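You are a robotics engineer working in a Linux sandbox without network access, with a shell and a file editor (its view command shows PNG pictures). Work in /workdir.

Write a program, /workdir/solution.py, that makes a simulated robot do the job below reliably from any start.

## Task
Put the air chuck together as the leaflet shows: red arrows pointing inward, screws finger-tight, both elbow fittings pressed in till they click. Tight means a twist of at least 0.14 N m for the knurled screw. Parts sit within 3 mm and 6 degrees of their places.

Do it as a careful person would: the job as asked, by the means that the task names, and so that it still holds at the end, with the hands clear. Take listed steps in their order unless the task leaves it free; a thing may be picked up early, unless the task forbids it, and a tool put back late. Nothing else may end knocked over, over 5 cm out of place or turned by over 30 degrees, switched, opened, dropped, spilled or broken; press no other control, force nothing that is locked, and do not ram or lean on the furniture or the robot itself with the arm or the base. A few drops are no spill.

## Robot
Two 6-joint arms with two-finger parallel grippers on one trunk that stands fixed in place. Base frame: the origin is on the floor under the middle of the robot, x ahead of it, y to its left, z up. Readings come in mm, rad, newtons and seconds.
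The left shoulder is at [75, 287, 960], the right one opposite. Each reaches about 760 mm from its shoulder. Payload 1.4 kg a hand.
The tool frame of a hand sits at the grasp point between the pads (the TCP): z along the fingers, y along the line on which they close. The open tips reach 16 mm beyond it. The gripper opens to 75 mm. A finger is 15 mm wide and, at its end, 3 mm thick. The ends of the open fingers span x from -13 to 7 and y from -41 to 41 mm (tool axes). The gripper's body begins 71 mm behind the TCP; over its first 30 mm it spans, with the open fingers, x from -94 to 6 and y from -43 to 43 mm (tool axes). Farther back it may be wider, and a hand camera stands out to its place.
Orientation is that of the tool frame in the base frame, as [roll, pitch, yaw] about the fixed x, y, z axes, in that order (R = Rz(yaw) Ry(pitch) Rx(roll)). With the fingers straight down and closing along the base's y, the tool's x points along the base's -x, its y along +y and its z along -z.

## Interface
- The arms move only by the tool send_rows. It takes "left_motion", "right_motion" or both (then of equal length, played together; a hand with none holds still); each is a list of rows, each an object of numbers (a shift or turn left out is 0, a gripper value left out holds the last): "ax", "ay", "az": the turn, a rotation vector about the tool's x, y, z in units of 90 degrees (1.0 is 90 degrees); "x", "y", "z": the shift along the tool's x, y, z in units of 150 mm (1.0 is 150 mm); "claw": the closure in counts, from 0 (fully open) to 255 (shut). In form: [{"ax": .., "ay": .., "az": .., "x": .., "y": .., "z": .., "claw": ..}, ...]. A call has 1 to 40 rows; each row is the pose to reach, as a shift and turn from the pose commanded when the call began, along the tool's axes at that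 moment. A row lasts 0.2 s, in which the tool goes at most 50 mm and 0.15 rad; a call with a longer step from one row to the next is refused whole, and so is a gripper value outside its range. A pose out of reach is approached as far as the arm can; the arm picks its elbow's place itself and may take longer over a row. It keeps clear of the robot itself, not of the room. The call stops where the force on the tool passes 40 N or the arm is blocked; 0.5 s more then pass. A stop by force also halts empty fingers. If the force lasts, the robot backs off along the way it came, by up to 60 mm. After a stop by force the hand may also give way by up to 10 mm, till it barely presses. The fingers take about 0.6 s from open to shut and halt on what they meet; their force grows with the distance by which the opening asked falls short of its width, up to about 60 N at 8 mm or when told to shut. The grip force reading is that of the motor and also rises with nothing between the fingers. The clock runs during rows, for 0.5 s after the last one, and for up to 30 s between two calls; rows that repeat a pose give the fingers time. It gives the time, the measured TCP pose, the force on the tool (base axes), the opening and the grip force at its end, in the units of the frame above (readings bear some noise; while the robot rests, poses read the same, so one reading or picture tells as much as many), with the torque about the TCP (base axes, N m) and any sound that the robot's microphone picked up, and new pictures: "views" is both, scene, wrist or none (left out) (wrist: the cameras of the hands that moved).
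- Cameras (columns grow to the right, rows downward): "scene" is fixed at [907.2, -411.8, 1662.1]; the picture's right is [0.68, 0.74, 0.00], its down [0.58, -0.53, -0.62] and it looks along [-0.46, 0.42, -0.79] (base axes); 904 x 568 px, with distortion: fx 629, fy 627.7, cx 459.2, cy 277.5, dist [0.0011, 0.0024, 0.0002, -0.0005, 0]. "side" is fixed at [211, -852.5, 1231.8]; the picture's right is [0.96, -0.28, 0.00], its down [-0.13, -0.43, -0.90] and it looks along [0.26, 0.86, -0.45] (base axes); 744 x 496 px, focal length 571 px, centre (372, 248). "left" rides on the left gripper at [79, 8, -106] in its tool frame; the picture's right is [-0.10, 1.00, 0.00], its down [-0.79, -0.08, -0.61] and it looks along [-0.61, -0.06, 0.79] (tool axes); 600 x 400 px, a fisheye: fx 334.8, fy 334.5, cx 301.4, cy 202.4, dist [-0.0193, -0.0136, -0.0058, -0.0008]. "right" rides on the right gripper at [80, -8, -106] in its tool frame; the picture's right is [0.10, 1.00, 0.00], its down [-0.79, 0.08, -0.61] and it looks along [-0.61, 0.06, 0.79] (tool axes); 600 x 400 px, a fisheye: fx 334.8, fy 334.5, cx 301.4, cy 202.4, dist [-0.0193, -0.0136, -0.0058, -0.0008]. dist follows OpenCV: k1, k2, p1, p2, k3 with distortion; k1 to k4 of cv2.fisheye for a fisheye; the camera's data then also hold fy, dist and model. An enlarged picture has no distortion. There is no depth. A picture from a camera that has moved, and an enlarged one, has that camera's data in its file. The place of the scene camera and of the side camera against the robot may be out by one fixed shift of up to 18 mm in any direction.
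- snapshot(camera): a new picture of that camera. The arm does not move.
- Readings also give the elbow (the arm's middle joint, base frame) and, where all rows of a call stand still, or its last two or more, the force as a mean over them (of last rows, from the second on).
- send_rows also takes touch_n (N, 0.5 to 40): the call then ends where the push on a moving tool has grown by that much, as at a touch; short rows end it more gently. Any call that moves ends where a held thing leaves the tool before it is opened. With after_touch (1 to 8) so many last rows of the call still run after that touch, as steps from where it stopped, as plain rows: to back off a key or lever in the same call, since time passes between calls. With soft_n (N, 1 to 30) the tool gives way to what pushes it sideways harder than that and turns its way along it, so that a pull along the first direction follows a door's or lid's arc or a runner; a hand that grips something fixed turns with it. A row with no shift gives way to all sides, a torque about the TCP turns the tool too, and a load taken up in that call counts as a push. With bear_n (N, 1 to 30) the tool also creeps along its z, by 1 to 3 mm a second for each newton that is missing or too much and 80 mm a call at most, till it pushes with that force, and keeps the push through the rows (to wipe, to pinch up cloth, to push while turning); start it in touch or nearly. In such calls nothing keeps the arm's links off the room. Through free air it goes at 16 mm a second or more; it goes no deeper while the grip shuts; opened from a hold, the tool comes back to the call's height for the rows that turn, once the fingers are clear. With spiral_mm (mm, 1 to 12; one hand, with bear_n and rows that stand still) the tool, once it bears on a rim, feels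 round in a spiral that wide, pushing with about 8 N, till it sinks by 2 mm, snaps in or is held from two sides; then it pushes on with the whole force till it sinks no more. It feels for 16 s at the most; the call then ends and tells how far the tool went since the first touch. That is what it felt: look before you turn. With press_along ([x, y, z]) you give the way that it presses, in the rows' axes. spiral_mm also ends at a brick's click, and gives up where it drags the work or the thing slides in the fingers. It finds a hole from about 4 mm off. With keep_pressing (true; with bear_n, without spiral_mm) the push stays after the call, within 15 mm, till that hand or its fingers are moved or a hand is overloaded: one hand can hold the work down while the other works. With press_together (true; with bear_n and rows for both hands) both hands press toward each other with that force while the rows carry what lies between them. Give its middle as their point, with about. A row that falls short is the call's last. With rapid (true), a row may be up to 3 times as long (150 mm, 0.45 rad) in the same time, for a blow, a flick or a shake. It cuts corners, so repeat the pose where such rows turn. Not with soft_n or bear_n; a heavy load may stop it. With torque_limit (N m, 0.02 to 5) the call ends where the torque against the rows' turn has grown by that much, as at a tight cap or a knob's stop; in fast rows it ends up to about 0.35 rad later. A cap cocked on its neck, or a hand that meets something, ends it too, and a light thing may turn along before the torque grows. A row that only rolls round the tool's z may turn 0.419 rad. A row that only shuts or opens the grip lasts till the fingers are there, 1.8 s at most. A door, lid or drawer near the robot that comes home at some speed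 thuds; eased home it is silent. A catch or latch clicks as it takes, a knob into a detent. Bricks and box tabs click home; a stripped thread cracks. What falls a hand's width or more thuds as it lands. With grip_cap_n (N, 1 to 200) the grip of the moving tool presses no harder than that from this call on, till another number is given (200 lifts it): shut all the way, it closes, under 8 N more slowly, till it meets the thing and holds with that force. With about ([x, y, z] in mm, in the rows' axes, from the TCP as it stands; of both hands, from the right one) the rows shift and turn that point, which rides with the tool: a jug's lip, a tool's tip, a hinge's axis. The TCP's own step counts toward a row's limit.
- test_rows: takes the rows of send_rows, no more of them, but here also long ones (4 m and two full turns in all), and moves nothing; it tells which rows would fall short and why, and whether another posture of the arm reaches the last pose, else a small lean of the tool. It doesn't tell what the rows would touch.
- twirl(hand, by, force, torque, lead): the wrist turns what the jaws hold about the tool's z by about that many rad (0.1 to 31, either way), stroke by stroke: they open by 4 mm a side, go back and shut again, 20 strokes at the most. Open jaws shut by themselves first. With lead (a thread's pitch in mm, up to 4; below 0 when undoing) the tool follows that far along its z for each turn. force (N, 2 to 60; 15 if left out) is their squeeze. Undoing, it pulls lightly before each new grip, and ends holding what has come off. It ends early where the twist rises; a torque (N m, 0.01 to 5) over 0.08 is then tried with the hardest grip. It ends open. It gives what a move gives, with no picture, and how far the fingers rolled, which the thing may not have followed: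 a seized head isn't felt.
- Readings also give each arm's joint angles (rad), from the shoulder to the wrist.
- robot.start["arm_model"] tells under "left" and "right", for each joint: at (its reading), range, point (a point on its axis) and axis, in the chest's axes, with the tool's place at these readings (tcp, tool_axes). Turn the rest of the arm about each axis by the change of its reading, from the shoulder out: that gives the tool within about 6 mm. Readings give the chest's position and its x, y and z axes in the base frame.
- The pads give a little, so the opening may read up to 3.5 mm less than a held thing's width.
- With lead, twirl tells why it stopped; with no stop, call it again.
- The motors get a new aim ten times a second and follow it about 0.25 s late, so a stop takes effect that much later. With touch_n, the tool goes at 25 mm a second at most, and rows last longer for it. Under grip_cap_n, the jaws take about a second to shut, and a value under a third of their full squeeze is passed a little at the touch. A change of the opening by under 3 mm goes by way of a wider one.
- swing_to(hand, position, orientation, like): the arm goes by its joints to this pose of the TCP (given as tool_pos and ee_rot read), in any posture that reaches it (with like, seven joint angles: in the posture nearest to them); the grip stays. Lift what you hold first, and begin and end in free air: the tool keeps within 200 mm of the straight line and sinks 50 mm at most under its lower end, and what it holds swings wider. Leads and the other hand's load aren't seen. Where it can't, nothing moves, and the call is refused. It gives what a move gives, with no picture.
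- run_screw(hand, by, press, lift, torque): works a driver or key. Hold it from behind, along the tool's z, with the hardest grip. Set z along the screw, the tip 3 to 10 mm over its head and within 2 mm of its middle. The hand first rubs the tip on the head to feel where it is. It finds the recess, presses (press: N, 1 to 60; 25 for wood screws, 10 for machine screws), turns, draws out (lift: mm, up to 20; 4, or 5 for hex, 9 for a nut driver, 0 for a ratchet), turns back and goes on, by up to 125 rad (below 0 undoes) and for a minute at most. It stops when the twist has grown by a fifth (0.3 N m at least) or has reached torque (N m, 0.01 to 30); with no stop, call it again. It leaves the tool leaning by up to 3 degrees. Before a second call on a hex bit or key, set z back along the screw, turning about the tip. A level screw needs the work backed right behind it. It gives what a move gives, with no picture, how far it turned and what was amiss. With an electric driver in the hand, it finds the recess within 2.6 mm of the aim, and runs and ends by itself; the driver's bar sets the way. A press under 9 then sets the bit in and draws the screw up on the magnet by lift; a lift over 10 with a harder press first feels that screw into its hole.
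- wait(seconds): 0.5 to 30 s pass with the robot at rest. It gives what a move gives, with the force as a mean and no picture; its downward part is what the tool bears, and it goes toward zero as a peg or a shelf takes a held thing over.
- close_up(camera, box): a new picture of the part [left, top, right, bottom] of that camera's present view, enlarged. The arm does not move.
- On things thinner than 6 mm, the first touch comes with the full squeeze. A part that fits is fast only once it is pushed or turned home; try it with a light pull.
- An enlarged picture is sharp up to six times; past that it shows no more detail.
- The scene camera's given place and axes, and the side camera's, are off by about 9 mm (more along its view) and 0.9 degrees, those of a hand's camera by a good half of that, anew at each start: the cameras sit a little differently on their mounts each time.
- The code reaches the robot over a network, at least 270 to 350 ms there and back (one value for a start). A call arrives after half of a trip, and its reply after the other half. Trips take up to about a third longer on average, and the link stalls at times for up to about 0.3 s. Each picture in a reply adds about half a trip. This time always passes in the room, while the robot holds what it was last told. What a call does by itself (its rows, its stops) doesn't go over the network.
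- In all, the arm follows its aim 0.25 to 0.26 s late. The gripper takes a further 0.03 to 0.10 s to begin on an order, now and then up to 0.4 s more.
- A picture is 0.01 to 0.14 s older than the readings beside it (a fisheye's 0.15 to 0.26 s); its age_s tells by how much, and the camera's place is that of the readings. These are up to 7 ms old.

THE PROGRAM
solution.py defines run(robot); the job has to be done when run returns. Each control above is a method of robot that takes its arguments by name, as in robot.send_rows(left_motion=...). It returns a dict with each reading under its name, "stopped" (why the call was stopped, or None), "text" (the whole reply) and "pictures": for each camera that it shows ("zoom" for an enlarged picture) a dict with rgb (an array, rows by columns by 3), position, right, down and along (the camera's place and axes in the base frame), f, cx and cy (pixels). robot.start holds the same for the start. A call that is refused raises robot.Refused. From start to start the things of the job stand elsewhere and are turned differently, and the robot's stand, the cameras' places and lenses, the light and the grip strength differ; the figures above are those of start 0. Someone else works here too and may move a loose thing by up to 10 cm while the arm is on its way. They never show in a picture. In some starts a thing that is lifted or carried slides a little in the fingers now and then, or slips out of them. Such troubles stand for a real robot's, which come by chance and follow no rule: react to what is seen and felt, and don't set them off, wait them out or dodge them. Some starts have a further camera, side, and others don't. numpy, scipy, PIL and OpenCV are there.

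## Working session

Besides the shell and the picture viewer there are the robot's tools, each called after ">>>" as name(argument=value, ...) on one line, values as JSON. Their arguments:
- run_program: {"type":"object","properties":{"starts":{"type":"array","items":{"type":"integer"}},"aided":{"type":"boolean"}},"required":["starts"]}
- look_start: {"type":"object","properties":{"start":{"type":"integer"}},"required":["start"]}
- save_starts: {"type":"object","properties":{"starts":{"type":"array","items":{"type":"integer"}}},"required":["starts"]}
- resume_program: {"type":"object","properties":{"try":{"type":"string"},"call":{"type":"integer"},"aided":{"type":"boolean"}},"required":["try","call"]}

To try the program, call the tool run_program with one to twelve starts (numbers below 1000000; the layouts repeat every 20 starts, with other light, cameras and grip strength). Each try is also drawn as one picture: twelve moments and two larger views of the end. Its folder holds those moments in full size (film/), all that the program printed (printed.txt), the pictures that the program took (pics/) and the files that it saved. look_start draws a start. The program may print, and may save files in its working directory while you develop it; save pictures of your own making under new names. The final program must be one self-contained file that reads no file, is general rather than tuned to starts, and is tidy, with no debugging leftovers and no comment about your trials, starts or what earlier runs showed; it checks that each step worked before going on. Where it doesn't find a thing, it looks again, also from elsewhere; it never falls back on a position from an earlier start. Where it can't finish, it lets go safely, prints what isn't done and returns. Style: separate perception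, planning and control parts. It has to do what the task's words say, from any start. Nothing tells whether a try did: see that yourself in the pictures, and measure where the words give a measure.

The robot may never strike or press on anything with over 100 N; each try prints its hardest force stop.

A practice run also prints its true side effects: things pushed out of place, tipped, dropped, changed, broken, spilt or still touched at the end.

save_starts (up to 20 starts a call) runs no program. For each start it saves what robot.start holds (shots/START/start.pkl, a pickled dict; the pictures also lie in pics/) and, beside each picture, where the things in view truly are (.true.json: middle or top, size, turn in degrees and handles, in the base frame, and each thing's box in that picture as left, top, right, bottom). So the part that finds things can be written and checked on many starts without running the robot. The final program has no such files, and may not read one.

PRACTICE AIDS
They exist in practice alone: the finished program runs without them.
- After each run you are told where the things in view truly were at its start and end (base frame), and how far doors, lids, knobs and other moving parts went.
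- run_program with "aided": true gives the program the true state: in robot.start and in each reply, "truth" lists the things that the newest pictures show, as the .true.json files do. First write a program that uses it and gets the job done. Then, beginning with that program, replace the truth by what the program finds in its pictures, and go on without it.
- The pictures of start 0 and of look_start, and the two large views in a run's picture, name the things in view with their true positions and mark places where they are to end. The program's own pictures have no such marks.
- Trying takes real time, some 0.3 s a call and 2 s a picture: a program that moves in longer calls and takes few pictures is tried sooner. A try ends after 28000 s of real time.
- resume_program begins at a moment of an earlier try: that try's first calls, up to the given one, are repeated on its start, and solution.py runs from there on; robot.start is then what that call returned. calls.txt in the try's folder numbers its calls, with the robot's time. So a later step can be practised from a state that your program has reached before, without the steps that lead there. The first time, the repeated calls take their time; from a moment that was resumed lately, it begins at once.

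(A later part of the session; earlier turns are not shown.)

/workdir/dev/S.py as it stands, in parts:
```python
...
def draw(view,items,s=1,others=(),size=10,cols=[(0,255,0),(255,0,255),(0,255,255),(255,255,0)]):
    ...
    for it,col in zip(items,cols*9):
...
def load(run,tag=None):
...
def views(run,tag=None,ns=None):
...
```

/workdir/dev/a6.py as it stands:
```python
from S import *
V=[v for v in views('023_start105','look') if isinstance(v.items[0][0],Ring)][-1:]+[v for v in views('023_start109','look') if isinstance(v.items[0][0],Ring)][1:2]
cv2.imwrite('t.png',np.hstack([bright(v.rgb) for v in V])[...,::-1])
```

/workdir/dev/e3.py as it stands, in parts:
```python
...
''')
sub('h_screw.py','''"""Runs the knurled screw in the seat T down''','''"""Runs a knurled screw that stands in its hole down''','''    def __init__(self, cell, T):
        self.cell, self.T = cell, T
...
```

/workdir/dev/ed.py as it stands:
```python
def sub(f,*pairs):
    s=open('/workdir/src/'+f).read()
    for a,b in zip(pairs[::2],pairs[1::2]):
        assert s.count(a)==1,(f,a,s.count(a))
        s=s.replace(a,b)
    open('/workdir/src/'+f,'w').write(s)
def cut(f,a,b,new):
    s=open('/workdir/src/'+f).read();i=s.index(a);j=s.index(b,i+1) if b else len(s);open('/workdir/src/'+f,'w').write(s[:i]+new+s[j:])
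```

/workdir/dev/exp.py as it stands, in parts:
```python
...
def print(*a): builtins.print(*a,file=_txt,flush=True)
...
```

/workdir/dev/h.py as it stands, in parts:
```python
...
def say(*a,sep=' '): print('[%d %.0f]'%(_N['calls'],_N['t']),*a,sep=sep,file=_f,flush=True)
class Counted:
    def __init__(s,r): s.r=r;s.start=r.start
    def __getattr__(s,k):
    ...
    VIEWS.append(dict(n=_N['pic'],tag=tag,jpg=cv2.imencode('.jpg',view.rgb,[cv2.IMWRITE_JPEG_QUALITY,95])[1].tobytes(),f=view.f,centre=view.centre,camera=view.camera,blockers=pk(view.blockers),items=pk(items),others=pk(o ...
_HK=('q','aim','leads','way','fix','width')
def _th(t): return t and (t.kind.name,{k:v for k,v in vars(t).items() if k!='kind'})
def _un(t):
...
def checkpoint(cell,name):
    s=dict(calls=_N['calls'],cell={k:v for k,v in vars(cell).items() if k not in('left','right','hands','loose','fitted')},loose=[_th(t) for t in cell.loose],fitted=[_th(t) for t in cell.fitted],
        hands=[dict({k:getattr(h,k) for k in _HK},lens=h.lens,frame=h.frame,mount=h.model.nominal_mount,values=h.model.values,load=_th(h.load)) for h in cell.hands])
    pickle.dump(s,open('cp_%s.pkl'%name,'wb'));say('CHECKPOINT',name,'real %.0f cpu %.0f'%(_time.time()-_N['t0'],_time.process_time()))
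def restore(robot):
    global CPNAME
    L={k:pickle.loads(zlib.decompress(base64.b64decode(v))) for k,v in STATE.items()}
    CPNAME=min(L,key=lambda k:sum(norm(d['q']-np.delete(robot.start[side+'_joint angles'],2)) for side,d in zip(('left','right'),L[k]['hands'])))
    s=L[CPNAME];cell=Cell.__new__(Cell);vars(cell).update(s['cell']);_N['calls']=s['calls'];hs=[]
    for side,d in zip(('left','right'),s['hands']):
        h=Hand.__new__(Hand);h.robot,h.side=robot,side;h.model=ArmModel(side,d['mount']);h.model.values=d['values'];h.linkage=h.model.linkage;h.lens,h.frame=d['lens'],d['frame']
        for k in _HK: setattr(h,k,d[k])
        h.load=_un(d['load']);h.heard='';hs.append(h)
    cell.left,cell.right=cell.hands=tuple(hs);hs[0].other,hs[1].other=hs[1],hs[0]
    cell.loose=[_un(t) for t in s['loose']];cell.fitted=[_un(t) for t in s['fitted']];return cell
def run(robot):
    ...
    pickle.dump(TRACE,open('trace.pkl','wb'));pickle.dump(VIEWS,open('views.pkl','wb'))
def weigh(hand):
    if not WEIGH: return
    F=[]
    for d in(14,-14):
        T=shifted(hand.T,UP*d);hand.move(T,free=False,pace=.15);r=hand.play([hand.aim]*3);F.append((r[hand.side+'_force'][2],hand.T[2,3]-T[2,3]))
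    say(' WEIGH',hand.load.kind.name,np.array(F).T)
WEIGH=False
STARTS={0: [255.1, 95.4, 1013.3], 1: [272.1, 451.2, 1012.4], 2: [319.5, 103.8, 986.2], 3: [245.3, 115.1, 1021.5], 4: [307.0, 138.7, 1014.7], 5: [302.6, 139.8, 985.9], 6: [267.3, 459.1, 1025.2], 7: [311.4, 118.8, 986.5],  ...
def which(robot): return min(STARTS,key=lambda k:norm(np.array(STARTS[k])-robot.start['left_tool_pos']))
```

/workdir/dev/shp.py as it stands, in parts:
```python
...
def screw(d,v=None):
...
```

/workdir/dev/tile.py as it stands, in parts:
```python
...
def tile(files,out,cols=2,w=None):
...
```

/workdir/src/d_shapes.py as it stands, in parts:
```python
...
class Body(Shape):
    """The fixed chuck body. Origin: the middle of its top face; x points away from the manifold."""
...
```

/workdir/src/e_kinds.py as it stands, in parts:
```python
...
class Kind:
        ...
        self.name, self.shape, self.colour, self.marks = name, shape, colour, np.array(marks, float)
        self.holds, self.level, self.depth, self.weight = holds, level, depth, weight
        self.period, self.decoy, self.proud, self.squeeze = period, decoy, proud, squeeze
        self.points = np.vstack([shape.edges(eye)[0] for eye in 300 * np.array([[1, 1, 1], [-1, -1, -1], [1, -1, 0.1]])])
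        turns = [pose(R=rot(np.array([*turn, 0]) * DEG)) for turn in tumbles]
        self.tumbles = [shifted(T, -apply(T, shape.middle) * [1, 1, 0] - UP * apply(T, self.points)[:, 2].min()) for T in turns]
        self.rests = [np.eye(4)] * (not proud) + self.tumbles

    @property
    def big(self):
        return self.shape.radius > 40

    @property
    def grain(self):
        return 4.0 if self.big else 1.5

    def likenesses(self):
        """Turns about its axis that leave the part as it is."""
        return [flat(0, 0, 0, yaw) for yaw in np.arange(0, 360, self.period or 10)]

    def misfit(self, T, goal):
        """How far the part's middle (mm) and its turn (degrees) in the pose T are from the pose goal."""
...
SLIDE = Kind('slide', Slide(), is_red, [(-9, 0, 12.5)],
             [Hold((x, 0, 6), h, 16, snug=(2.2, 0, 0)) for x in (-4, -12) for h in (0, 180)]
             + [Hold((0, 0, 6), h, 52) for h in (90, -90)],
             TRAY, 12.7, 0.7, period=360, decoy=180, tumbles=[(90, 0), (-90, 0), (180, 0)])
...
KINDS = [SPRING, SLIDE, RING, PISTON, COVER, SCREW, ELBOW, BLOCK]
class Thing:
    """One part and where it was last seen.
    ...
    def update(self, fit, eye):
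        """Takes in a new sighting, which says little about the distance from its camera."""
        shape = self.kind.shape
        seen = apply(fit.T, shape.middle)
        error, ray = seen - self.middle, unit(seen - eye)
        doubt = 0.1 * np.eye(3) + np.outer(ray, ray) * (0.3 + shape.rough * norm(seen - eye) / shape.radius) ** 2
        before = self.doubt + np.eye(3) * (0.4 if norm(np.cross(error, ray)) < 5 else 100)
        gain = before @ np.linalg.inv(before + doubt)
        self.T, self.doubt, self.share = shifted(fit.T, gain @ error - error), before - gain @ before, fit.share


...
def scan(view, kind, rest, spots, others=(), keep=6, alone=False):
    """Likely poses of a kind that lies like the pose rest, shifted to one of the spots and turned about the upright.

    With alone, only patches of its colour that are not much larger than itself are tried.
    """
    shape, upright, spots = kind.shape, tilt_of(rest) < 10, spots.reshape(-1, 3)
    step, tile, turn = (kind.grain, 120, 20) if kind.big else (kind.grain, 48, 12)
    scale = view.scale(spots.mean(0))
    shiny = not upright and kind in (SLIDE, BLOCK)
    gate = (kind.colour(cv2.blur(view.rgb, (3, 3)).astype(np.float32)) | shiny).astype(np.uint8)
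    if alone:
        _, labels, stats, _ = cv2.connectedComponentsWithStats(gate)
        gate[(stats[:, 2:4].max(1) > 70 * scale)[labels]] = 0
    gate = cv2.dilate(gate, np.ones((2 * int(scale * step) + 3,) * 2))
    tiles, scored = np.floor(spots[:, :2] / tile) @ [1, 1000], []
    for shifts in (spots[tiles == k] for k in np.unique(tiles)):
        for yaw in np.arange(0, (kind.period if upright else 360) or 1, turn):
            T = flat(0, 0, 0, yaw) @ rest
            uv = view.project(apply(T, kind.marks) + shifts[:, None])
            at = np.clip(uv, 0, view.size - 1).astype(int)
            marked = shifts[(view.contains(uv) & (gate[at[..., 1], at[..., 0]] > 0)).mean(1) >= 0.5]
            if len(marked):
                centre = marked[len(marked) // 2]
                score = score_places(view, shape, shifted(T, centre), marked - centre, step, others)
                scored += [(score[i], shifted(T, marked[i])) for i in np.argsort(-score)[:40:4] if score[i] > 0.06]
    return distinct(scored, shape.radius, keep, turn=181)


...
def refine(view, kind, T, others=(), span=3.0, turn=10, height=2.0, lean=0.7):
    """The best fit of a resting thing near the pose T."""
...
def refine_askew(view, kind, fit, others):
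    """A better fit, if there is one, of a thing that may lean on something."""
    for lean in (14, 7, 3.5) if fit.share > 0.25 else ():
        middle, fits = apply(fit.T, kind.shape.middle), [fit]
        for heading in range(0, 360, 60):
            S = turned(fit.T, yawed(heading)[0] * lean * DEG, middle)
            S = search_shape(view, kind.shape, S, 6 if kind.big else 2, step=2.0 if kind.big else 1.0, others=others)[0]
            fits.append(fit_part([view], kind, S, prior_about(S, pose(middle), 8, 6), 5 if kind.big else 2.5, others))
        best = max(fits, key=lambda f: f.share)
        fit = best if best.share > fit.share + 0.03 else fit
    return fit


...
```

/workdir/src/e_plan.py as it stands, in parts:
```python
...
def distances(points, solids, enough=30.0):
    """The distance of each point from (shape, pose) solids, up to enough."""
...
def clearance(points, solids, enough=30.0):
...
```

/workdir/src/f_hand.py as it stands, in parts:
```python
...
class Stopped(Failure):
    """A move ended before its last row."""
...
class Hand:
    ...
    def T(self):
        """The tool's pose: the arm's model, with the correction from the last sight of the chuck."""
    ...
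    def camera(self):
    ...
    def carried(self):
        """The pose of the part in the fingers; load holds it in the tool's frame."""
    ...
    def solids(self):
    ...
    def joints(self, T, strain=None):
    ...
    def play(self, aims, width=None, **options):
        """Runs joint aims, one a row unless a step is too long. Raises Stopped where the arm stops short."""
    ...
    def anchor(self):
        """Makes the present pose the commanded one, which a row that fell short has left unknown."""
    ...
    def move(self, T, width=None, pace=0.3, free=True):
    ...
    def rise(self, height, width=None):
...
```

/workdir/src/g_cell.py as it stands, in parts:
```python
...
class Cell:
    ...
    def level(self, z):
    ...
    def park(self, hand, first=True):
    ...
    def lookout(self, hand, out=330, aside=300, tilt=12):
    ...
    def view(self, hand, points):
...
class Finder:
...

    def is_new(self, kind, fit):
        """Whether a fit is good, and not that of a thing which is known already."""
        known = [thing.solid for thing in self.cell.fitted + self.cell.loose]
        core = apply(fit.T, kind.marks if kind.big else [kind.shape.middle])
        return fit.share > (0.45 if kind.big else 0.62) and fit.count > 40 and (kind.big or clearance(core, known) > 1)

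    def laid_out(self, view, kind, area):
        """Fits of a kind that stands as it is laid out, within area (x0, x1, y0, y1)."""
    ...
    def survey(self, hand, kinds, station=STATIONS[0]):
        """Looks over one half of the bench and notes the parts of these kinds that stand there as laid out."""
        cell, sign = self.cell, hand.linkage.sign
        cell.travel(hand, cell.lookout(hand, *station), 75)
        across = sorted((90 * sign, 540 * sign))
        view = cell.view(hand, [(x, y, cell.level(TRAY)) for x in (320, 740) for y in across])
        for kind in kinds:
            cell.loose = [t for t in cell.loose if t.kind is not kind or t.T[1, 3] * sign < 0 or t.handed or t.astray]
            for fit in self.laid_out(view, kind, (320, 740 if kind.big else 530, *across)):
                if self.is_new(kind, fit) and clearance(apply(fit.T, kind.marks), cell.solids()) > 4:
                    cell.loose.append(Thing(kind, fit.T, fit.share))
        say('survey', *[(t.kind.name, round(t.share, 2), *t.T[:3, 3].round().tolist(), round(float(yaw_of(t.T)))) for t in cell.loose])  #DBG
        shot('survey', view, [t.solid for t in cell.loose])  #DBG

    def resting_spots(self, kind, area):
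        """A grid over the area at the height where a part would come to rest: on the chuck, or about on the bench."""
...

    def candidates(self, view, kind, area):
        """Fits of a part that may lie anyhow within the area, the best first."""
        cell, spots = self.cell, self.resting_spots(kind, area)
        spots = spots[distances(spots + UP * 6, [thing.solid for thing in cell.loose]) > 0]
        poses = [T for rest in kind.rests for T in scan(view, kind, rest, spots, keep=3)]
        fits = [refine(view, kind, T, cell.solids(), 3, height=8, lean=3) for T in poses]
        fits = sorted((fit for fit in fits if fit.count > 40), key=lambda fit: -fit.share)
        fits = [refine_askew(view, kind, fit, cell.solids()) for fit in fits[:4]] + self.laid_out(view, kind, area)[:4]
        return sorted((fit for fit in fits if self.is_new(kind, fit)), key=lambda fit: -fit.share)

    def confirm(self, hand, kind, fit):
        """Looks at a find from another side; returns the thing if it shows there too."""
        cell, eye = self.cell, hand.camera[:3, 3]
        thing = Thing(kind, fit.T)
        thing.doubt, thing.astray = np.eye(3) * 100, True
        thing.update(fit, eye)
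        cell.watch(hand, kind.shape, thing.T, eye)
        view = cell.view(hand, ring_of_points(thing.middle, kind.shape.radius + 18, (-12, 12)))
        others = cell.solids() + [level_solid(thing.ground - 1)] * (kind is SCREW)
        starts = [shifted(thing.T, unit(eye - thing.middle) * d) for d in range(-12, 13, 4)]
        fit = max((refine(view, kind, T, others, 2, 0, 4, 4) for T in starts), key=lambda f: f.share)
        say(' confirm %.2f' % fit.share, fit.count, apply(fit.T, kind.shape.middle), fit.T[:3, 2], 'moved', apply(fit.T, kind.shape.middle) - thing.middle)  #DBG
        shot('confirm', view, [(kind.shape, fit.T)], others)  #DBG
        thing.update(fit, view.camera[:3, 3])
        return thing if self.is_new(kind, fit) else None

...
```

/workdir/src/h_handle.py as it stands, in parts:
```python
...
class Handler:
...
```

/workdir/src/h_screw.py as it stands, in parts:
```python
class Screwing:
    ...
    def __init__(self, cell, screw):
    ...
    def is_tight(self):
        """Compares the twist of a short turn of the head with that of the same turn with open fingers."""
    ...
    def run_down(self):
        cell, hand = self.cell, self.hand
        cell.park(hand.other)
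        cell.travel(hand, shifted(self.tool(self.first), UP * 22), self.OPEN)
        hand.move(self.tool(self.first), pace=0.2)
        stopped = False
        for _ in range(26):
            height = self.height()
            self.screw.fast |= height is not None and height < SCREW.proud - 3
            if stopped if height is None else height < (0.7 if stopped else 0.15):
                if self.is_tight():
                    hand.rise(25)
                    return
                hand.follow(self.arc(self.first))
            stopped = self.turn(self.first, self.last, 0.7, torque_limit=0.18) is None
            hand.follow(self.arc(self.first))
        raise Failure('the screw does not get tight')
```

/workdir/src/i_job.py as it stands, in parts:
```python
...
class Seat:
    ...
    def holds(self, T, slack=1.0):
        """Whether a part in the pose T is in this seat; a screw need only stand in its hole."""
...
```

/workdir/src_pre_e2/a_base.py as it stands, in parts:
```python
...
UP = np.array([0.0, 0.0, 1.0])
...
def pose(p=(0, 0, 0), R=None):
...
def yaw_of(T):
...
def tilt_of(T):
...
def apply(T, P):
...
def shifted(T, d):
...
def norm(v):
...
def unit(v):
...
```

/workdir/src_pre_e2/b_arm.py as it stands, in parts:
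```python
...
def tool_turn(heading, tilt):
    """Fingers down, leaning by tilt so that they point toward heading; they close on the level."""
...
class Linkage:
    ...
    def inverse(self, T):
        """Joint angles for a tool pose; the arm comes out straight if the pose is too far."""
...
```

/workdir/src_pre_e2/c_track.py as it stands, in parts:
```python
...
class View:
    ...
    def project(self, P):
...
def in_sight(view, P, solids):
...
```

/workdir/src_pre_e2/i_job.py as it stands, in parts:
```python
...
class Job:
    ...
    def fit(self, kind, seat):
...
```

```bash
cd /workdir; grep -h "gripped 0" runs/023_*/log.txt; cat > dev/e4.py <<'EOF'
from ed import *
sub('h_screw.py','''                if self.is_tight():
                    hand.rise(25)''','''                if self.is_tight():
                    self.screw.fast = True
                    hand.rise(25)''')
s=open('h.py').read()
s=s.replace("def __init__(s,r): s.r=r;s.start=r.start","def __init__(s,r): s.r=r;s.start=r.start;s.Refused=r.Refused")
s=s.replace("_HK=('q','aim','leads','way','fix','width')","_HK=('q','aim','leads','way','fix','width','shut','adrift','reading')")
s=s.replace("('left','right','hands','loose','fitted')},","('left','right','hands','loose','fitted','missing')},missing=[_th(t) for t in cell.missing],")
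s=s.replace("cell.loose=[_un(t) for t in s['loose']];","cell.missing=[_un(t) for t in s['missing']];cell.loose=[_un(t) for t in s['loose']];")
s=s[:s.index('def weigh(')]+s[s.index('STARTS={'):]
s+='''def snap_state(cell): return dict(body=cell.body,loose=[_th(t) for t in cell.loose],fitted=[_th(t) for t in cell.fitted])
def job_of(cell):
    J=Job(cell)
    for st in J.stages:
        for seat in st: seat.thing=next((t for t in cell.fitted if t.kind is seat.kind and seat.holds(t.T)),None)
    return J
DROPS={}
_take=Handler.take
def _take_and_drop(self,thing,move):
    _take(self,thing,move);L=DROPS.get(thing.kind.name)
    u=L.pop(0) if L else None
    if u is None: return
    hand=self.cell.hand(move.grip.side)
    def drop():
        say('FORCED DROP',thing.kind.name,u,hand.carried[:3,3]);hand.play([hand.aim]*4,min(hand.width+14,75),grip_cap_n=200);hand.play([hand.aim]*3,0);raise Stopped('the held thing left the tool')
    if u==0: drop()
    def follow(path,*a,**k):
        del hand.follow;hand.follow(path[:max(int(len(path)*u),1)],*a,**k);drop()
    hand.follow=follow
Handler.take=_take_and_drop
'''
open('h.py','w').write(s)
EOF
cd dev; python e4.py; cat S.py; cat T
```

```text
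[289 840]  gripped 0.0
"""loads all src parts into this namespace, plus drawing helpers"""
import sys,glob,pickle,time,json,os
sys.path.insert(0,'/workdir/dev')
for _f in sorted(glob.glob('/workdir/src/*.py')): exec(compile(open(_f).read(),_f,'exec'))
from tile import tile
np.set_printoptions(precision=2,suppress=True,linewidth=200)
def say(*a,**k): print(*a,end=" ")
def shot(*a): pass
TRACE=[]
def bright(rgb,g=.7): return np.clip((rgb/255.)**g*255,0,255).astype('u1')
def draw(view,items,s=1,others=(),size=10,cols=[(0,255,0),(255,0,255),(0,255,255),(255,255,0)]):
    im=cv2.resize(bright(view.rgb),None,fx=s,fy=s,interpolation=cv2.INTER_CUBIC)
    for it,col in zip(items,cols*9):
        shape,T=it
        P,D,W=visible_edges(view,shape,T,[i for i in items if i is not it]+list(others))
        for u in view.project(apply(T,P)):
            u=(u+.5)*s-.5;cv2.circle(im,(int(u[0]*16),int(u[1]*16)),size,col,-1,cv2.LINE_AA,4)
    return im
def load(run,tag=None):
    L=pickle.load(open(f'/workdir/runs/{run}/log.pkl','rb'))
    L=[e for e in L if tag is None or e['tag'].startswith(tag)]
    for e in L:
        if 'pic' in e: e['pic']['rgb']=cv2.imdecode(np.frombuffer(e['pic']['rgb'],np.uint8),-1)
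    return L
def _mk(L):
    out=[]
    for n,w,T in L:
        if n=='Group': s=BODY
        elif n=='Gripper': s=Gripper(w)
        else: s=globals()[n]()
        out.append((s,T))
    return out
def views(run,tag=None,ns=None):
    out=[]
    for e in pickle.load(open(f'/workdir/runs/{run}/views.pkl','rb')):
        if (tag and e['tag']!=tag) or (ns and e['n'] not in ns): continue
        v=View(dict(rgb=cv2.imdecode(np.frombuffer(e['jpg'],np.uint8),-1),f=e['f'],cx=e['centre'][0]+.5,cy=e['centre'][1]+.5),e['camera'],_mk(e['blockers']))
        v.items,v.others,v.n=_mk(e['items']),_mk(e['others']),e['n'];out.append(v)
    return out
#!/usr/bin/env python
# T cols width run:n,n ...
import sys;sys.path.insert(0,'/workdir/dev')
from tile import tile
F=[]
for a in sys.argv[3:]:
    r,ns=a.split(':');F+=['/workdir/runs/%s/s%03d.jpg'%(r,int(n)) for n in ns.split(',')]
tile(F,'/workdir/dev/t.png',int(sys.argv[1]),int(sys.argv[2]))
```

```bash
cd /workdir; ls runs/023_start10[2389]/cp_lost*; grep -h -E "LOST|shot.*lost" runs/023_start10[2389]/log.txt | cut -c1-120; cat > dev/k1.py <<'EOF'
from S import *
import re
def _un(t):
    o=Thing([k for k in KINDS if k.name==t[0]][0],None);vars(o).update(t[1]);return o
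ims=[]
for st in sys.argv[1:]:
    run='023_start'+st;log=open(f'../runs/{run}/log.txt').read().splitlines()
    for i,l in enumerate(log):
        if 'LOST' in l:
            kind=[k for k in KINDS if k.name==l.split()[3]][0];at=np.array(re.findall(r'-?\d+\.?\d*',l.split('[')[2])[:3],float)
            cp=next(m.split()[3] for m in log[i:] if 'CHECKPOINT lost' in m);s=pickle.load(open(f'../runs/{run}/cp_{cp}.pkl','rb'))
            cell=Cell.__new__(Cell);cell.body=s['cell']['body'];cell.loose=[_un(t) for t in s['loose']];cell.fitted=[_un(t) for t in s['fitted']]
            ns=[int(m.split()[3]) for m in log[i:i+70] if 'shot' in m and 'lost' in m]
            for v in views(run,None,ns):
                t=time.time();fits=Finder(cell).candidates(v,kind,np.repeat(at[:2],2)+[-70,70,-70,70])
                print(st,v.n,kind.name,at,'%.1fs'%(time.time()-t),*['| %.2f %s %s'%(f.share,apply(f.T,kind.shape.middle).round(),f.T[:3,2]) for f in fits[:3]])
                ims.append(draw(v,[(kind.shape,f.T) for f in fits[:2]],1,cell.solids(),14))
F=[]
for k,im in enumerate(ims): cv2.imwrite('/tmp/k%d.png'%k,im[...,::-1]);F.append('/tmp/k%d.png'%k)
tile(F,'t.png',4,420)
EOF
cd dev; python k1.py 102 103 108 109
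```

```text
runs/023_start102/cp_lost274.pkl
runs/023_start102/cp_lost495.pkl
runs/023_start103/cp_lost242.pkl
runs/023_start108/cp_lost178.pkl
runs/023_start108/cp_lost334.pkl
runs/023_start108/cp_lost357.pkl
runs/023_start108/cp_lost909.pkl
runs/023_start109/cp_lost150.pkl
[271 760] LOST slide [439.55 284.68 791.4 ] [-116.79  284.34  -12.27] 
[277 779]    shot 60 lost
[280 792]    shot 61 lost
[492 1421] LOST cover [565.18   8.95 826.95] [ 8.5   8.46 23.28] 
[498 1442]    shot 115 lost
[501 1453]    shot 116 lost
[239 676] LOST slide [445.63   1.95 842.46] [-125.98   17.91   39.84] 
[245 692]    shot 49 lost
[248 703]    shot 50 lost
[175 514] LOST slide [440.13 195.4  788.04] [-127.08  205.04  -14.23] 
[181 533]    shot 34 lost
[184 546]    shot 35 lost
[331 988] LOST cover [ 625.35 -153.04  842.67] [  67.15 -138.45   40.4 ] 
[337 1005]    shot 71 lost
[340 1016]    shot 72 lost
[354 1080] LOST cover [ 629.81 -143.26  845.11] [  71.36 -128.55   42.84] 
[360 1097]    shot 77 lost
[363 1108]    shot 78 lost
[906 2600] LOST screw [610.76 -51.1  819.41] [ 49.91 -36.92  17.13] 
[147 430] LOST piston [588.11 430.55 791.44] [ 37.04 420.83 -11.12] 
[153 444]    shot 26 lost
Still running in the background as job /tmp/bash_jobs.1000/223e06fcad4b (pid 6548).
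```

```bash
cat /tmp/bash_jobs.1000/223e06fcad4b/stdout | tail -20; ps aux | grep k1.py | head -3
```

```text
[277 779]    shot 60 lost
[280 792]    shot 61 lost
[492 1421] LOST cover [565.18   8.95 826.95] [ 8.5   8.46 23.28] 
[498 1442]    shot 115 lost
[501 1453]    shot 116 lost
[239 676] LOST slide [445.63   1.95 842.46] [-125.98   17.91   39.84] 
[245 692]    shot 49 lost
[248 703]    shot 50 lost
[175 514] LOST slide [440.13 195.4  788.04] [-127.08  205.04  -14.23] 
[181 533]    shot 34 lost
[184 546]    shot 35 lost
[331 988] LOST cover [ 625.35 -153.04  842.67] [  67.15 -138.45   40.4 ] 
[337 1005]    shot 71 lost
[340 1016]    shot 72 lost
[354 1080] LOST cover [ 629.81 -143.26  845.11] [  71.36 -128.55   42.84] 
[360 1097]    shot 77 lost
[363 1108]    shot 78 lost
[906 2600] LOST screw [610.76 -51.1  819.41] [ 49.91 -36.92  17.13] 
[147 430] LOST piston [588.11 430.55 791.44] [ 37.04 420.83 -11.12] 
[153 444]    shot 26 lost
agent     6576  0.0  0.0   4320  2656 ?        S    22:10   0:00 grep k1.py
```

```bash
kill -- -$(cat /tmp/bash_jobs.1000/223e06fcad4b/pid); cd /workdir/dev; timeout 200 python -u -m cProfile -o /tmp/p.prof k1.py 103; python -c "
import pstats;pstats.Stats('/tmp/p.prof').sort_stats('cumtime').print_stats(18)" | cut -c1-150 | tail -24
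```

```text
103 49 slide [445.63   1.95 842.46] 45.1s | 0.97 [417.  33. 742.] [-0.27 -0.27  0.93] | 0.94 [417.  32. 742.] [ 0.23  0.   -0.97] | 0.87 [411.  28. 758.] [ 0.01 -0.    1.  ]
103 50 slide [445.63   1.95 842.46] 46.8s | 0.99 [414.  32. 747.] [-0.01 -0.06  1.  ] | 0.89 [409.  29. 757.] [ 0.02 -0.    1.  ] | 0.86 [413.  32. 750.] [ 0.02  0.07 -1.  ]
   Ordered by: cumulative time
   List reduced from 2638 to 18 due to restriction <18>

   ncalls  tottime  percall  cumtime  percall filename:lineno(function)
    414/1    0.011    0.000   94.080   94.080 {built-in method builtins.exec}
        1    0.003    0.003   94.080   94.080 k1.py:1(<module>)
        2    0.010    0.005   91.870   45.935 /workdir/src/g_cell.py:234(candidates)
     3338   11.341    0.003   66.187    0.020 /workdir/src/c_track.py:192(score_places)
       10    1.085    0.108   66.014    6.601 /workdir/src/e_kinds.py:138(scan)
     3936    0.211    0.000   34.804    0.009 /workdir/src/c_track.py:101(visible_edges)
     4038    0.154    0.000   34.544    0.009 /workdir/src/c_track.py:95(in_sight)
     4038    3.396    0.001   33.673    0.008 /workdir/src/c_track.py:79(unhidden)
     9041    9.464    0.001   23.612    0.003 /workdir/src/c_track.py:65(blocked)
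    12280   10.239    0.001   20.334    0.002 /workdir/src/c_track.py:19(project)
      300    0.017    0.000   19.879    0.066 /workdir/src/e_kinds.py:166(fit_part)
      300    0.880    0.003   19.091    0.064 /workdir/src/c_track.py:156(fit_shape)
        8    0.008    0.001   13.554    1.694 /workdir/src/e_kinds.py:190(refine_askew)
       26    0.005    0.000   12.175    0.468 /workdir/src/e_kinds.py:178(refine)
    94038   11.180    0.000   11.280    0.000 /workdir/src/a_base.py:53(apply)
      170    0.031    0.000    5.609    0.033 /workdir/src/c_track.py:220(search_shape)
   227889    4.582    0.000    4.582    0.000 {method 'reduce' of 'numpy.ufunc' objects}
```

```bash
cd /workdir/dev; cat > e5.py <<'EOF'
from ed import *
sub('e_kinds.py','step, tile, turn = (kind.grain, 120, 20) if kind.big else (kind.grain, 48, 12)','step, tile, turn = kind.grain, 48 if alone else 120, 20 if kind.big else 12')
cut('g_cell.py','    def candidates(','    def confirm(','''    def settle(self, view, kind, T):
        """The best fit of a part that shows in the pose T, but may lie on a higher or a lower surface."""
        sight = apply(T, kind.shape.middle) - view.camera[:3, 3]
        fits = [refine(view, kind, shifted(T, sight / sight[2] * z), self.cell.solids(), 2, 5, 4, 2) for z in (-9, 0, 9)]
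        return max(fits, key=lambda fit: fit.share)

    def candidates(self, view, kind, area):
        """Fits of a part that may lie anyhow within the area, the best first."""
        cell, spots, fits = self.cell, self.resting_spots(kind, area), []
        spots = spots[distances(spots + UP * 6, [thing.solid for thing in cell.loose]) > 0]

        def best(fits):
            return sorted((fit for fit in fits if self.is_new(kind, fit)), key=lambda fit: -fit.share)

        for rest in kind.rests:
            fits += [self.settle(view, kind, T) for T in scan(view, kind, rest, spots, keep=3)]
            if any(fit.share > kind.plain for fit in best(fits)):
                return best(fits)
        fits = sorted((fit for fit in fits if fit.count > 40), key=lambda fit: -fit.share)[:3]
        fits = [refine_askew(view, kind, fit, cell.solids()) for fit in fits]
        return best(fits + (self.laid_out(view, kind, area)[:4] if kind.proud else []))

''')
sub('e_kinds.py','''    def likenesses(self):''','''    @property
    def plain(self):
        """The share of its edges from which a fit leaves no doubt."""
        return 0.72 if self.big else 0.93

    def likenesses(self):''')
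EOF
python e5.py; (timeout 280 python -u k1.py 103 102 > /tmp/o1; cp t.png t1.png) & sed 's#/tmp/k%d#/tmp/kk%d#g; s#t.png#t2.png#' k1.py > k2.py; timeout 280 python -u k2.py 109 108 >/tmp/o2; wait; cat /tmp/o1 /tmp/o2
```

```text
103 49 slide [445.63   1.95 842.46] 3.6s | 0.94 [414.  31. 749.] [-0.02 -0.02  1.  ]
103 50 slide [445.63   1.95 842.46] 2.3s | 0.99 [415.  32. 747.] [-0.   -0.05  1.  ]
102 60 slide [439.55 284.68 791.4 ] 29.9s | 0.94 [417. 275. 737.] [-0.17  0.12  0.98] | 0.93 [424. 280. 755.] [-0.   -0.31 -0.95] | 0.90 [427. 291. 792.] [-0.09  0.96 -0.26]
102 61 slide [439.55 284.68 791.4 ] 31.3s | 0.79 [434. 354. 738.] [ 0.04 -0.16  0.99] | 0.78 [430. 295. 763.] [ 0.04  0.05 -1.  ] | 0.67 [388. 319. 761.] [ 0.02 -0.02 -1.  ]
102 115 cover [565.18   8.95 826.95] 11.4s | 0.84 [560.  15. 818.] [-0.    0.03  1.  ]
102 116 cover [565.18   8.95 826.95] 9.9s | 0.82 [558.  15. 816.] [-0.    0.03  1.  ]
109 26 piston [588.11 430.55 791.44] 2.6s | 0.86 [569. 429. 748.] [ 0.01 -0.01  1.  ]
108 34 slide [440.13 195.4  788.04] 31.2s | 0.96 [438. 249. 755.] [ 0.02  0.01 -1.  ] | 0.86 [433. 246. 755.] [ 0.15 -0.99  0.01] | 0.84 [435. 197. 761.] [ 0.   -0.03  1.  ]
108 35 slide [440.13 195.4  788.04] 2.7s | 1.01 [437. 198. 764.] [-0.   -0.03  1.  ]
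108 71 cover [ 625.35 -153.04  842.67] 11.5s | 0.81 [ 617. -158.  759.] [0.   0.03 1.  ]
108 72 cover [ 625.35 -153.04  842.67] 11.6s | 0.87 [ 618. -157.  757.] [0.   0.03 1.  ]
108 77 cover [ 625.35 -153.04  842.67] 13.0s | 0.79 [ 617. -162.  760.] [0.   0.03 1.  ]
108 78 cover [ 625.35 -153.04  842.67] 12.0s | 0.91 [ 618. -160.  757.] [0.   0.03 1.  ]
108 77 cover [ 629.81 -143.26  845.11] 11.4s | 0.79 [ 617. -162.  760.] [0.   0.03 1.  ]
108 78 cover [ 629.81 -143.26  845.11] 10.9s | 0.91 [ 618. -160.  757.] [0.   0.03 1.  ]
108 1 screw [610.76 -51.1  819.41] 10.2s
108 2 screw [610.76 -51.1  819.41] 18.3s | 0.70 [557. -96. 749.] [-0.72 -0.7  -0.  ]
108 3 screw [610.76 -51.1  819.41] 0.3s
108 4 screw [610.76 -51.1  819.41] 0.3s
108 5 screw [610.76 -51.1  819.41] 15.7s | 0.81 [671. -28. 806.] [-0.95  0.13  0.29]
108 6 screw [610.76 -51.1  819.41] 15.6s
108 7 screw [610.76 -51.1  819.41] 17.1s
108 8 screw [610.76 -51.1  819.41] 7.9s
108 9 screw [610.76 -51.1  819.41] 0.5s
108 10 screw [610.76 -51.1  819.41] 0.6s
108 11 screw [610.76 -51.1  819.41] 0.6s
108 12 screw [610.76 -51.1  819.41] 0.6s
108 13 screw [610.76 -51.1  819.41] 12.4s
108 14 screw [610.76 -51.1  819.41] 4.6s
108 15 screw [610.76 -51.1  819.41] 9.4s
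108 16 screw [610.76 -51.1  819.41] 5.9s
108 17 screw [610.76 -51.1  819.41] 0.3s
108 18 screw [610.76 -51.1  819.41] 0.4s
108 19 screw [610.76 -51.1  819.41] 0.4s
108 20 screw [610.76 -51.1  819.41] 13.6s
108 21 screw [610.76 -51.1  819.41] 10.5s | 0.75 [561.  14. 767.] [-0.  0.  1.] | 0.73 [549. -24. 818.] [-0.01 -0.08 -1.  ]
108 22 screw [610.76 -51.1  819.41] 8.8s
```

```bash
cd /workdir/dev; sed -i 's/for v in views(run,None,ns):/for v in views(run,None,ns) if ns and kind is SLIDE else []:/' k1.py; timeout 280 python -u k1.py 102 108 | cut -c1-200; python - <<'EOF'
import pickle,numpy as np
np.set_printoptions(precision=0,suppress=True)
for r in('102/cp_lost274','108/cp_lost178'):
    s=pickle.load(open('../runs/023_start%s.pkl'%r,'rb'));print([(n,d['T'][:3,3]) for n,d in s['loose'] if n=='slide'])
EOF
```

```text
102 60 slide [439.55 284.68 791.4 ] 25.2s | 0.94 [417. 275. 737.] [-0.17  0.12  0.98] | 0.93 [424. 280. 755.] [-0.   -0.31 -0.95] | 0.90 [427. 291. 792.] [-0.09  0.96 -0.26]
102 61 slide [439.55 284.68 791.4 ] 30.4s | 0.79 [434. 354. 738.] [ 0.04 -0.16  0.99] | 0.78 [430. 295. 763.] [ 0.04  0.05 -1.  ] | 0.67 [388. 319. 761.] [ 0.02 -0.02 -1.  ]
108 34 slide [440.13 195.4  788.04] 23.5s | 0.96 [438. 249. 755.] [ 0.02  0.01 -1.  ] | 0.86 [433. 246. 755.] [ 0.15 -0.99  0.01] | 0.84 [435. 197. 761.] [ 0.   -0.03  1.  ]
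108 35 slide [440.13 195.4  788.04] 2.8s | 1.01 [437. 198. 764.] [-0.   -0.03  1.  ]
[]
[('slide', array([433., 250., 757.]))]
```

View /workdir/dev/t.png

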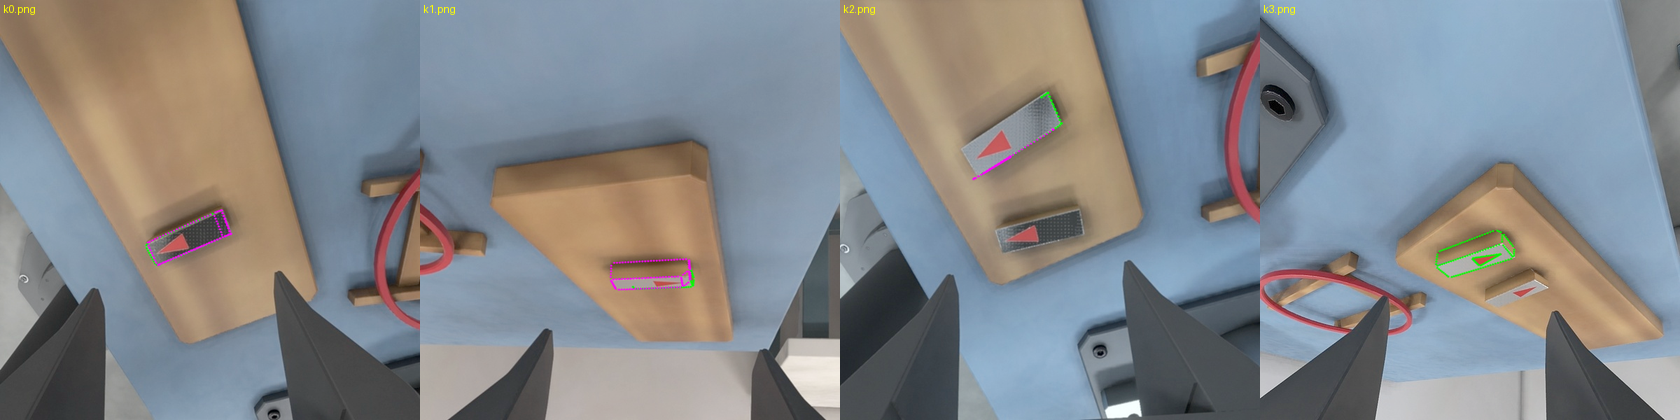

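```bash
cd /workdir/dev; cat > e6.py <<'EOF'
from ed import *
sub('e_kinds.py','return 0.72 if self.big else 0.93','return 0.72 if self.big else 0.8','fit = best if best.share > fit.share + 0.03 else fit','fit = best if best.share > fit.share + 0.05 else fit')
sub('g_cell.py','''    def is_new(self, kind, fit):
        """Whether a fit is good, and not that of a thing which is known already."""
        known = [thing.solid for thing in self.cell.fitted + self.cell.loose]
        core = apply(fit.T, kind.marks if kind.big else [kind.shape.middle])
        return fit.share > (0.45 if kind.big else 0.62) and fit.count > 40 and (kind.big or clearance(core, known) > 1)
''','''    def is_new(self, view, kind, fit):
        """Whether a fit is good, and not that of a thing which is known already."""
        if kind.big:
            return fit.share > 0.45 and fit.count > 40
        known, middle = [thing.solid for thing in self.cell.fitted + self.cell.loose], apply(fit.T, [kind.shape.middle])
        return fit.share > 0.62 and fit.count > 40 and clearance(middle, known) > 1 and in_sight(view, middle, known)[0]
''','if self.is_new(kind, fit) and clearance','if self.is_new(view, kind, fit) and clearance','return thing if self.is_new(kind, fit) else None','return thing if self.is_new(view, kind, fit) else None',
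'''            return sorted((fit for fit in fits if self.is_new(kind, fit)), key=lambda fit: -fit.share)
''','''            new = [fit for fit in fits if self.is_new(view, kind, fit)]
            return sorted(new, key=lambda fit: 0.12 * (tilt_of(fit.T) > 10) - fit.share)
''','''        fits = [refine_askew(view, kind, fit, cell.solids()) for fit in fits]
''','''        fits += [refine_askew(view, kind, fit, cell.solids()) for fit in fits]
''')
EOF
python e6.py; timeout 280 python -u k1.py 102 108 103 | cut -c1-200
```

```text
102 60 slide [439.55 284.68 791.4 ] 2.3s | 0.87 [418. 277. 742.] [-0.02  0.    1.  ]
102 61 slide [439.55 284.68 791.4 ] 27.8s | 0.79 [434. 354. 738.] [ 0.04 -0.16  0.99] | 0.68 [433. 341. 744.] [-0.01 -0.03  1.  ] | 0.78 [430. 295. 763.] [ 0.04  0.05 -1.  ]
108 34 slide [440.13 195.4  788.04] 3.3s | 0.84 [435. 197. 761.] [ 0.   -0.03  1.  ]
108 35 slide [440.13 195.4  788.04] 2.9s | 1.01 [437. 198. 764.] [-0.   -0.03  1.  ]
103 49 slide [445.63   1.95 842.46] 2.5s | 0.94 [414.  31. 749.] [-0.02 -0.02  1.  ]
103 50 slide [445.63   1.95 842.46] 2.0s | 0.99 [415.  32. 747.] [-0.   -0.05  1.  ]
```

```bash
cd /workdir/dev; cat > k3.py <<'EOF'
from S import *
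s=pickle.load(open('../runs/023_start102/cp_lost274.pkl','rb'))
cell=Cell.__new__(Cell);cell.body=s['cell']['body'];cell.loose=[];cell.fitted=[];F=Finder(cell);ims=[]
for v in views('023_start102',None,[60,61]):
    spots=F.resting_spots(SLIDE,(370,510,215,355));P=scan(v,SLIDE,np.eye(4),spots,keep=3);print(v.camera[:3,3],[(T[:3,3],round(yaw_of(T))) for T in P])
    T=P[0];sight=apply(T,SLIDE.shape.middle)-v.camera[:3,3]
    for z in(-9,0,9):
        f=refine(v,SLIDE,shifted(T,sight/sight[2]*z),[],2,5,4,2);print(z,'%.2f'%f.share,f.count,f.T[:3,3],yaw_of(f.T))
        im=draw(v,[(SLIDE.shape,f.T)],3,[],16);u=(v.project(apply(f.T,SLIDE.shape.middle))*3).astype(int);ims.append(im[u[1]-160:u[1]+160,u[0]-240:u[0]+240])
cv2.imwrite('t.png',np.vstack([np.hstack(ims[:3]),np.hstack(ims[3:])])[...,::-1])
EOF
python k3.py
```

```text
[455.53 345.65 967.59] [(array([424.  , 281.  , 748.67]), 0), (array([394.  , 282.5 , 748.67]), 168)]
-9 0.87 158 [418.58 277.22 736.6 ] 4.005771696582179
0 0.87 159 [423.76 280.87 749.59] 3.1804990329845726
9 0.85 159 [425.19 283.39 759.49] 3.684111758467507
[377.88  51.1  870.04] [(array([430.  , 317.  , 748.67]), 0)]
-9 0.68 156 [432.54 341.78 737.68] 5.072649423591413
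0 0.90 156 [429.67 296.15 756.22] -0.4642388288329222
9 0.96 156 [427.82 288.72 759.31] 2.0762137260556877
```

View /workdir/dev/t.png

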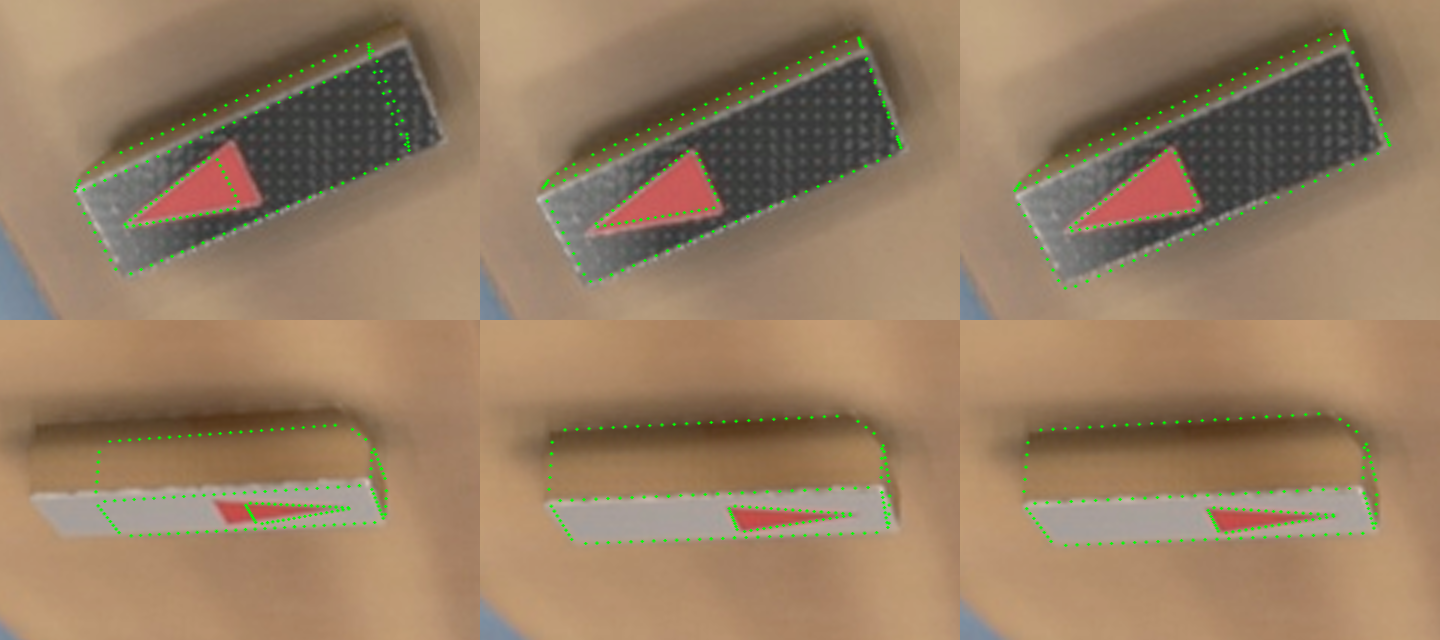

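```bash
cd /workdir/dev; cat > e7.py <<'EOF'
from ed import *
sub('e_kinds.py','''        before = self.doubt + np.eye(3) * (0.4 if norm(np.cross(error, ray)) < 5 else 100)
''','''        moved = norm(np.cross(error, ray)) > 5 and error @ np.linalg.solve(self.doubt + doubt, error) > 16
        before = self.doubt + np.eye(3) * (100 if moved else 0.4)
''')
sub('g_cell.py','''        thing.doubt, thing.astray = np.eye(3) * 100, True
        thing.update(fit, eye)
''','''        sight = unit(eye - thing.middle)
        thing.doubt, thing.astray = np.eye(3) + 400 * np.outer(sight, sight), True
''','''kind.shape.radius + 18, (-12, 12)))''','''kind.shape.radius + 22, (-22, 22)))''',
'''        starts = [shifted(thing.T, unit(eye - thing.middle) * d) for d in range(-12, 13, 4)]
''','''        starts = [shifted(thing.T, sight * d) for d in range(-28, 29, 4)]
        starts = [T for T in starts if apply(T, kind.points)[:, 2].min() > cell.level(Body.BENCH - 6)] or starts
''','return thing if self.is_new(view, kind, fit) else None','return thing if self.is_new(view, kind, fit) and fit.share > kind.plain - 0.12 else None')
EOF
python e7.py
cat > x10.py <<'EOF'
def exp(cell):
    w=which(cell.left.robot)
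    DROPS.update({0:dict(spring=[0]),1:dict(spring=[None,.5]),2:dict(spring=[1]),3:dict(piston=[.55]),4:dict(piston=[1]),5:dict(slide=[0,None,.6]),6:dict(slide=[None,1]),
        7:dict(ring=[.5]),8:dict(ring=[1]),9:dict(cover=[.6]),10:dict(cover=[1],slide=[.8])}.get(w,{}))
    say('DROPS',w,DROPS)
    J=Job(cell);J.stages=J.stages[:4]
    if w==11:
        h=cell.left
        try: h.follow([h.linkage.inverse(pose((420,-60,960),tool_turn(0,10)))])
        except Failure as e: say('test',e,h.adrift)
        if h.adrift:
            q=h.q.copy();h.anchor();say('anchored',(h.q-q)*1e3);h.play([h.aim]*3);say('after',(h.q-q)*1e3)
        cell.park(h);say('parked',(h.q-h.joints(cell.lookout(h)))*1e3)
    J.run()
EOF
cd ..; python dev/build.py dev/x10.py
```

```text
2602 lines
```

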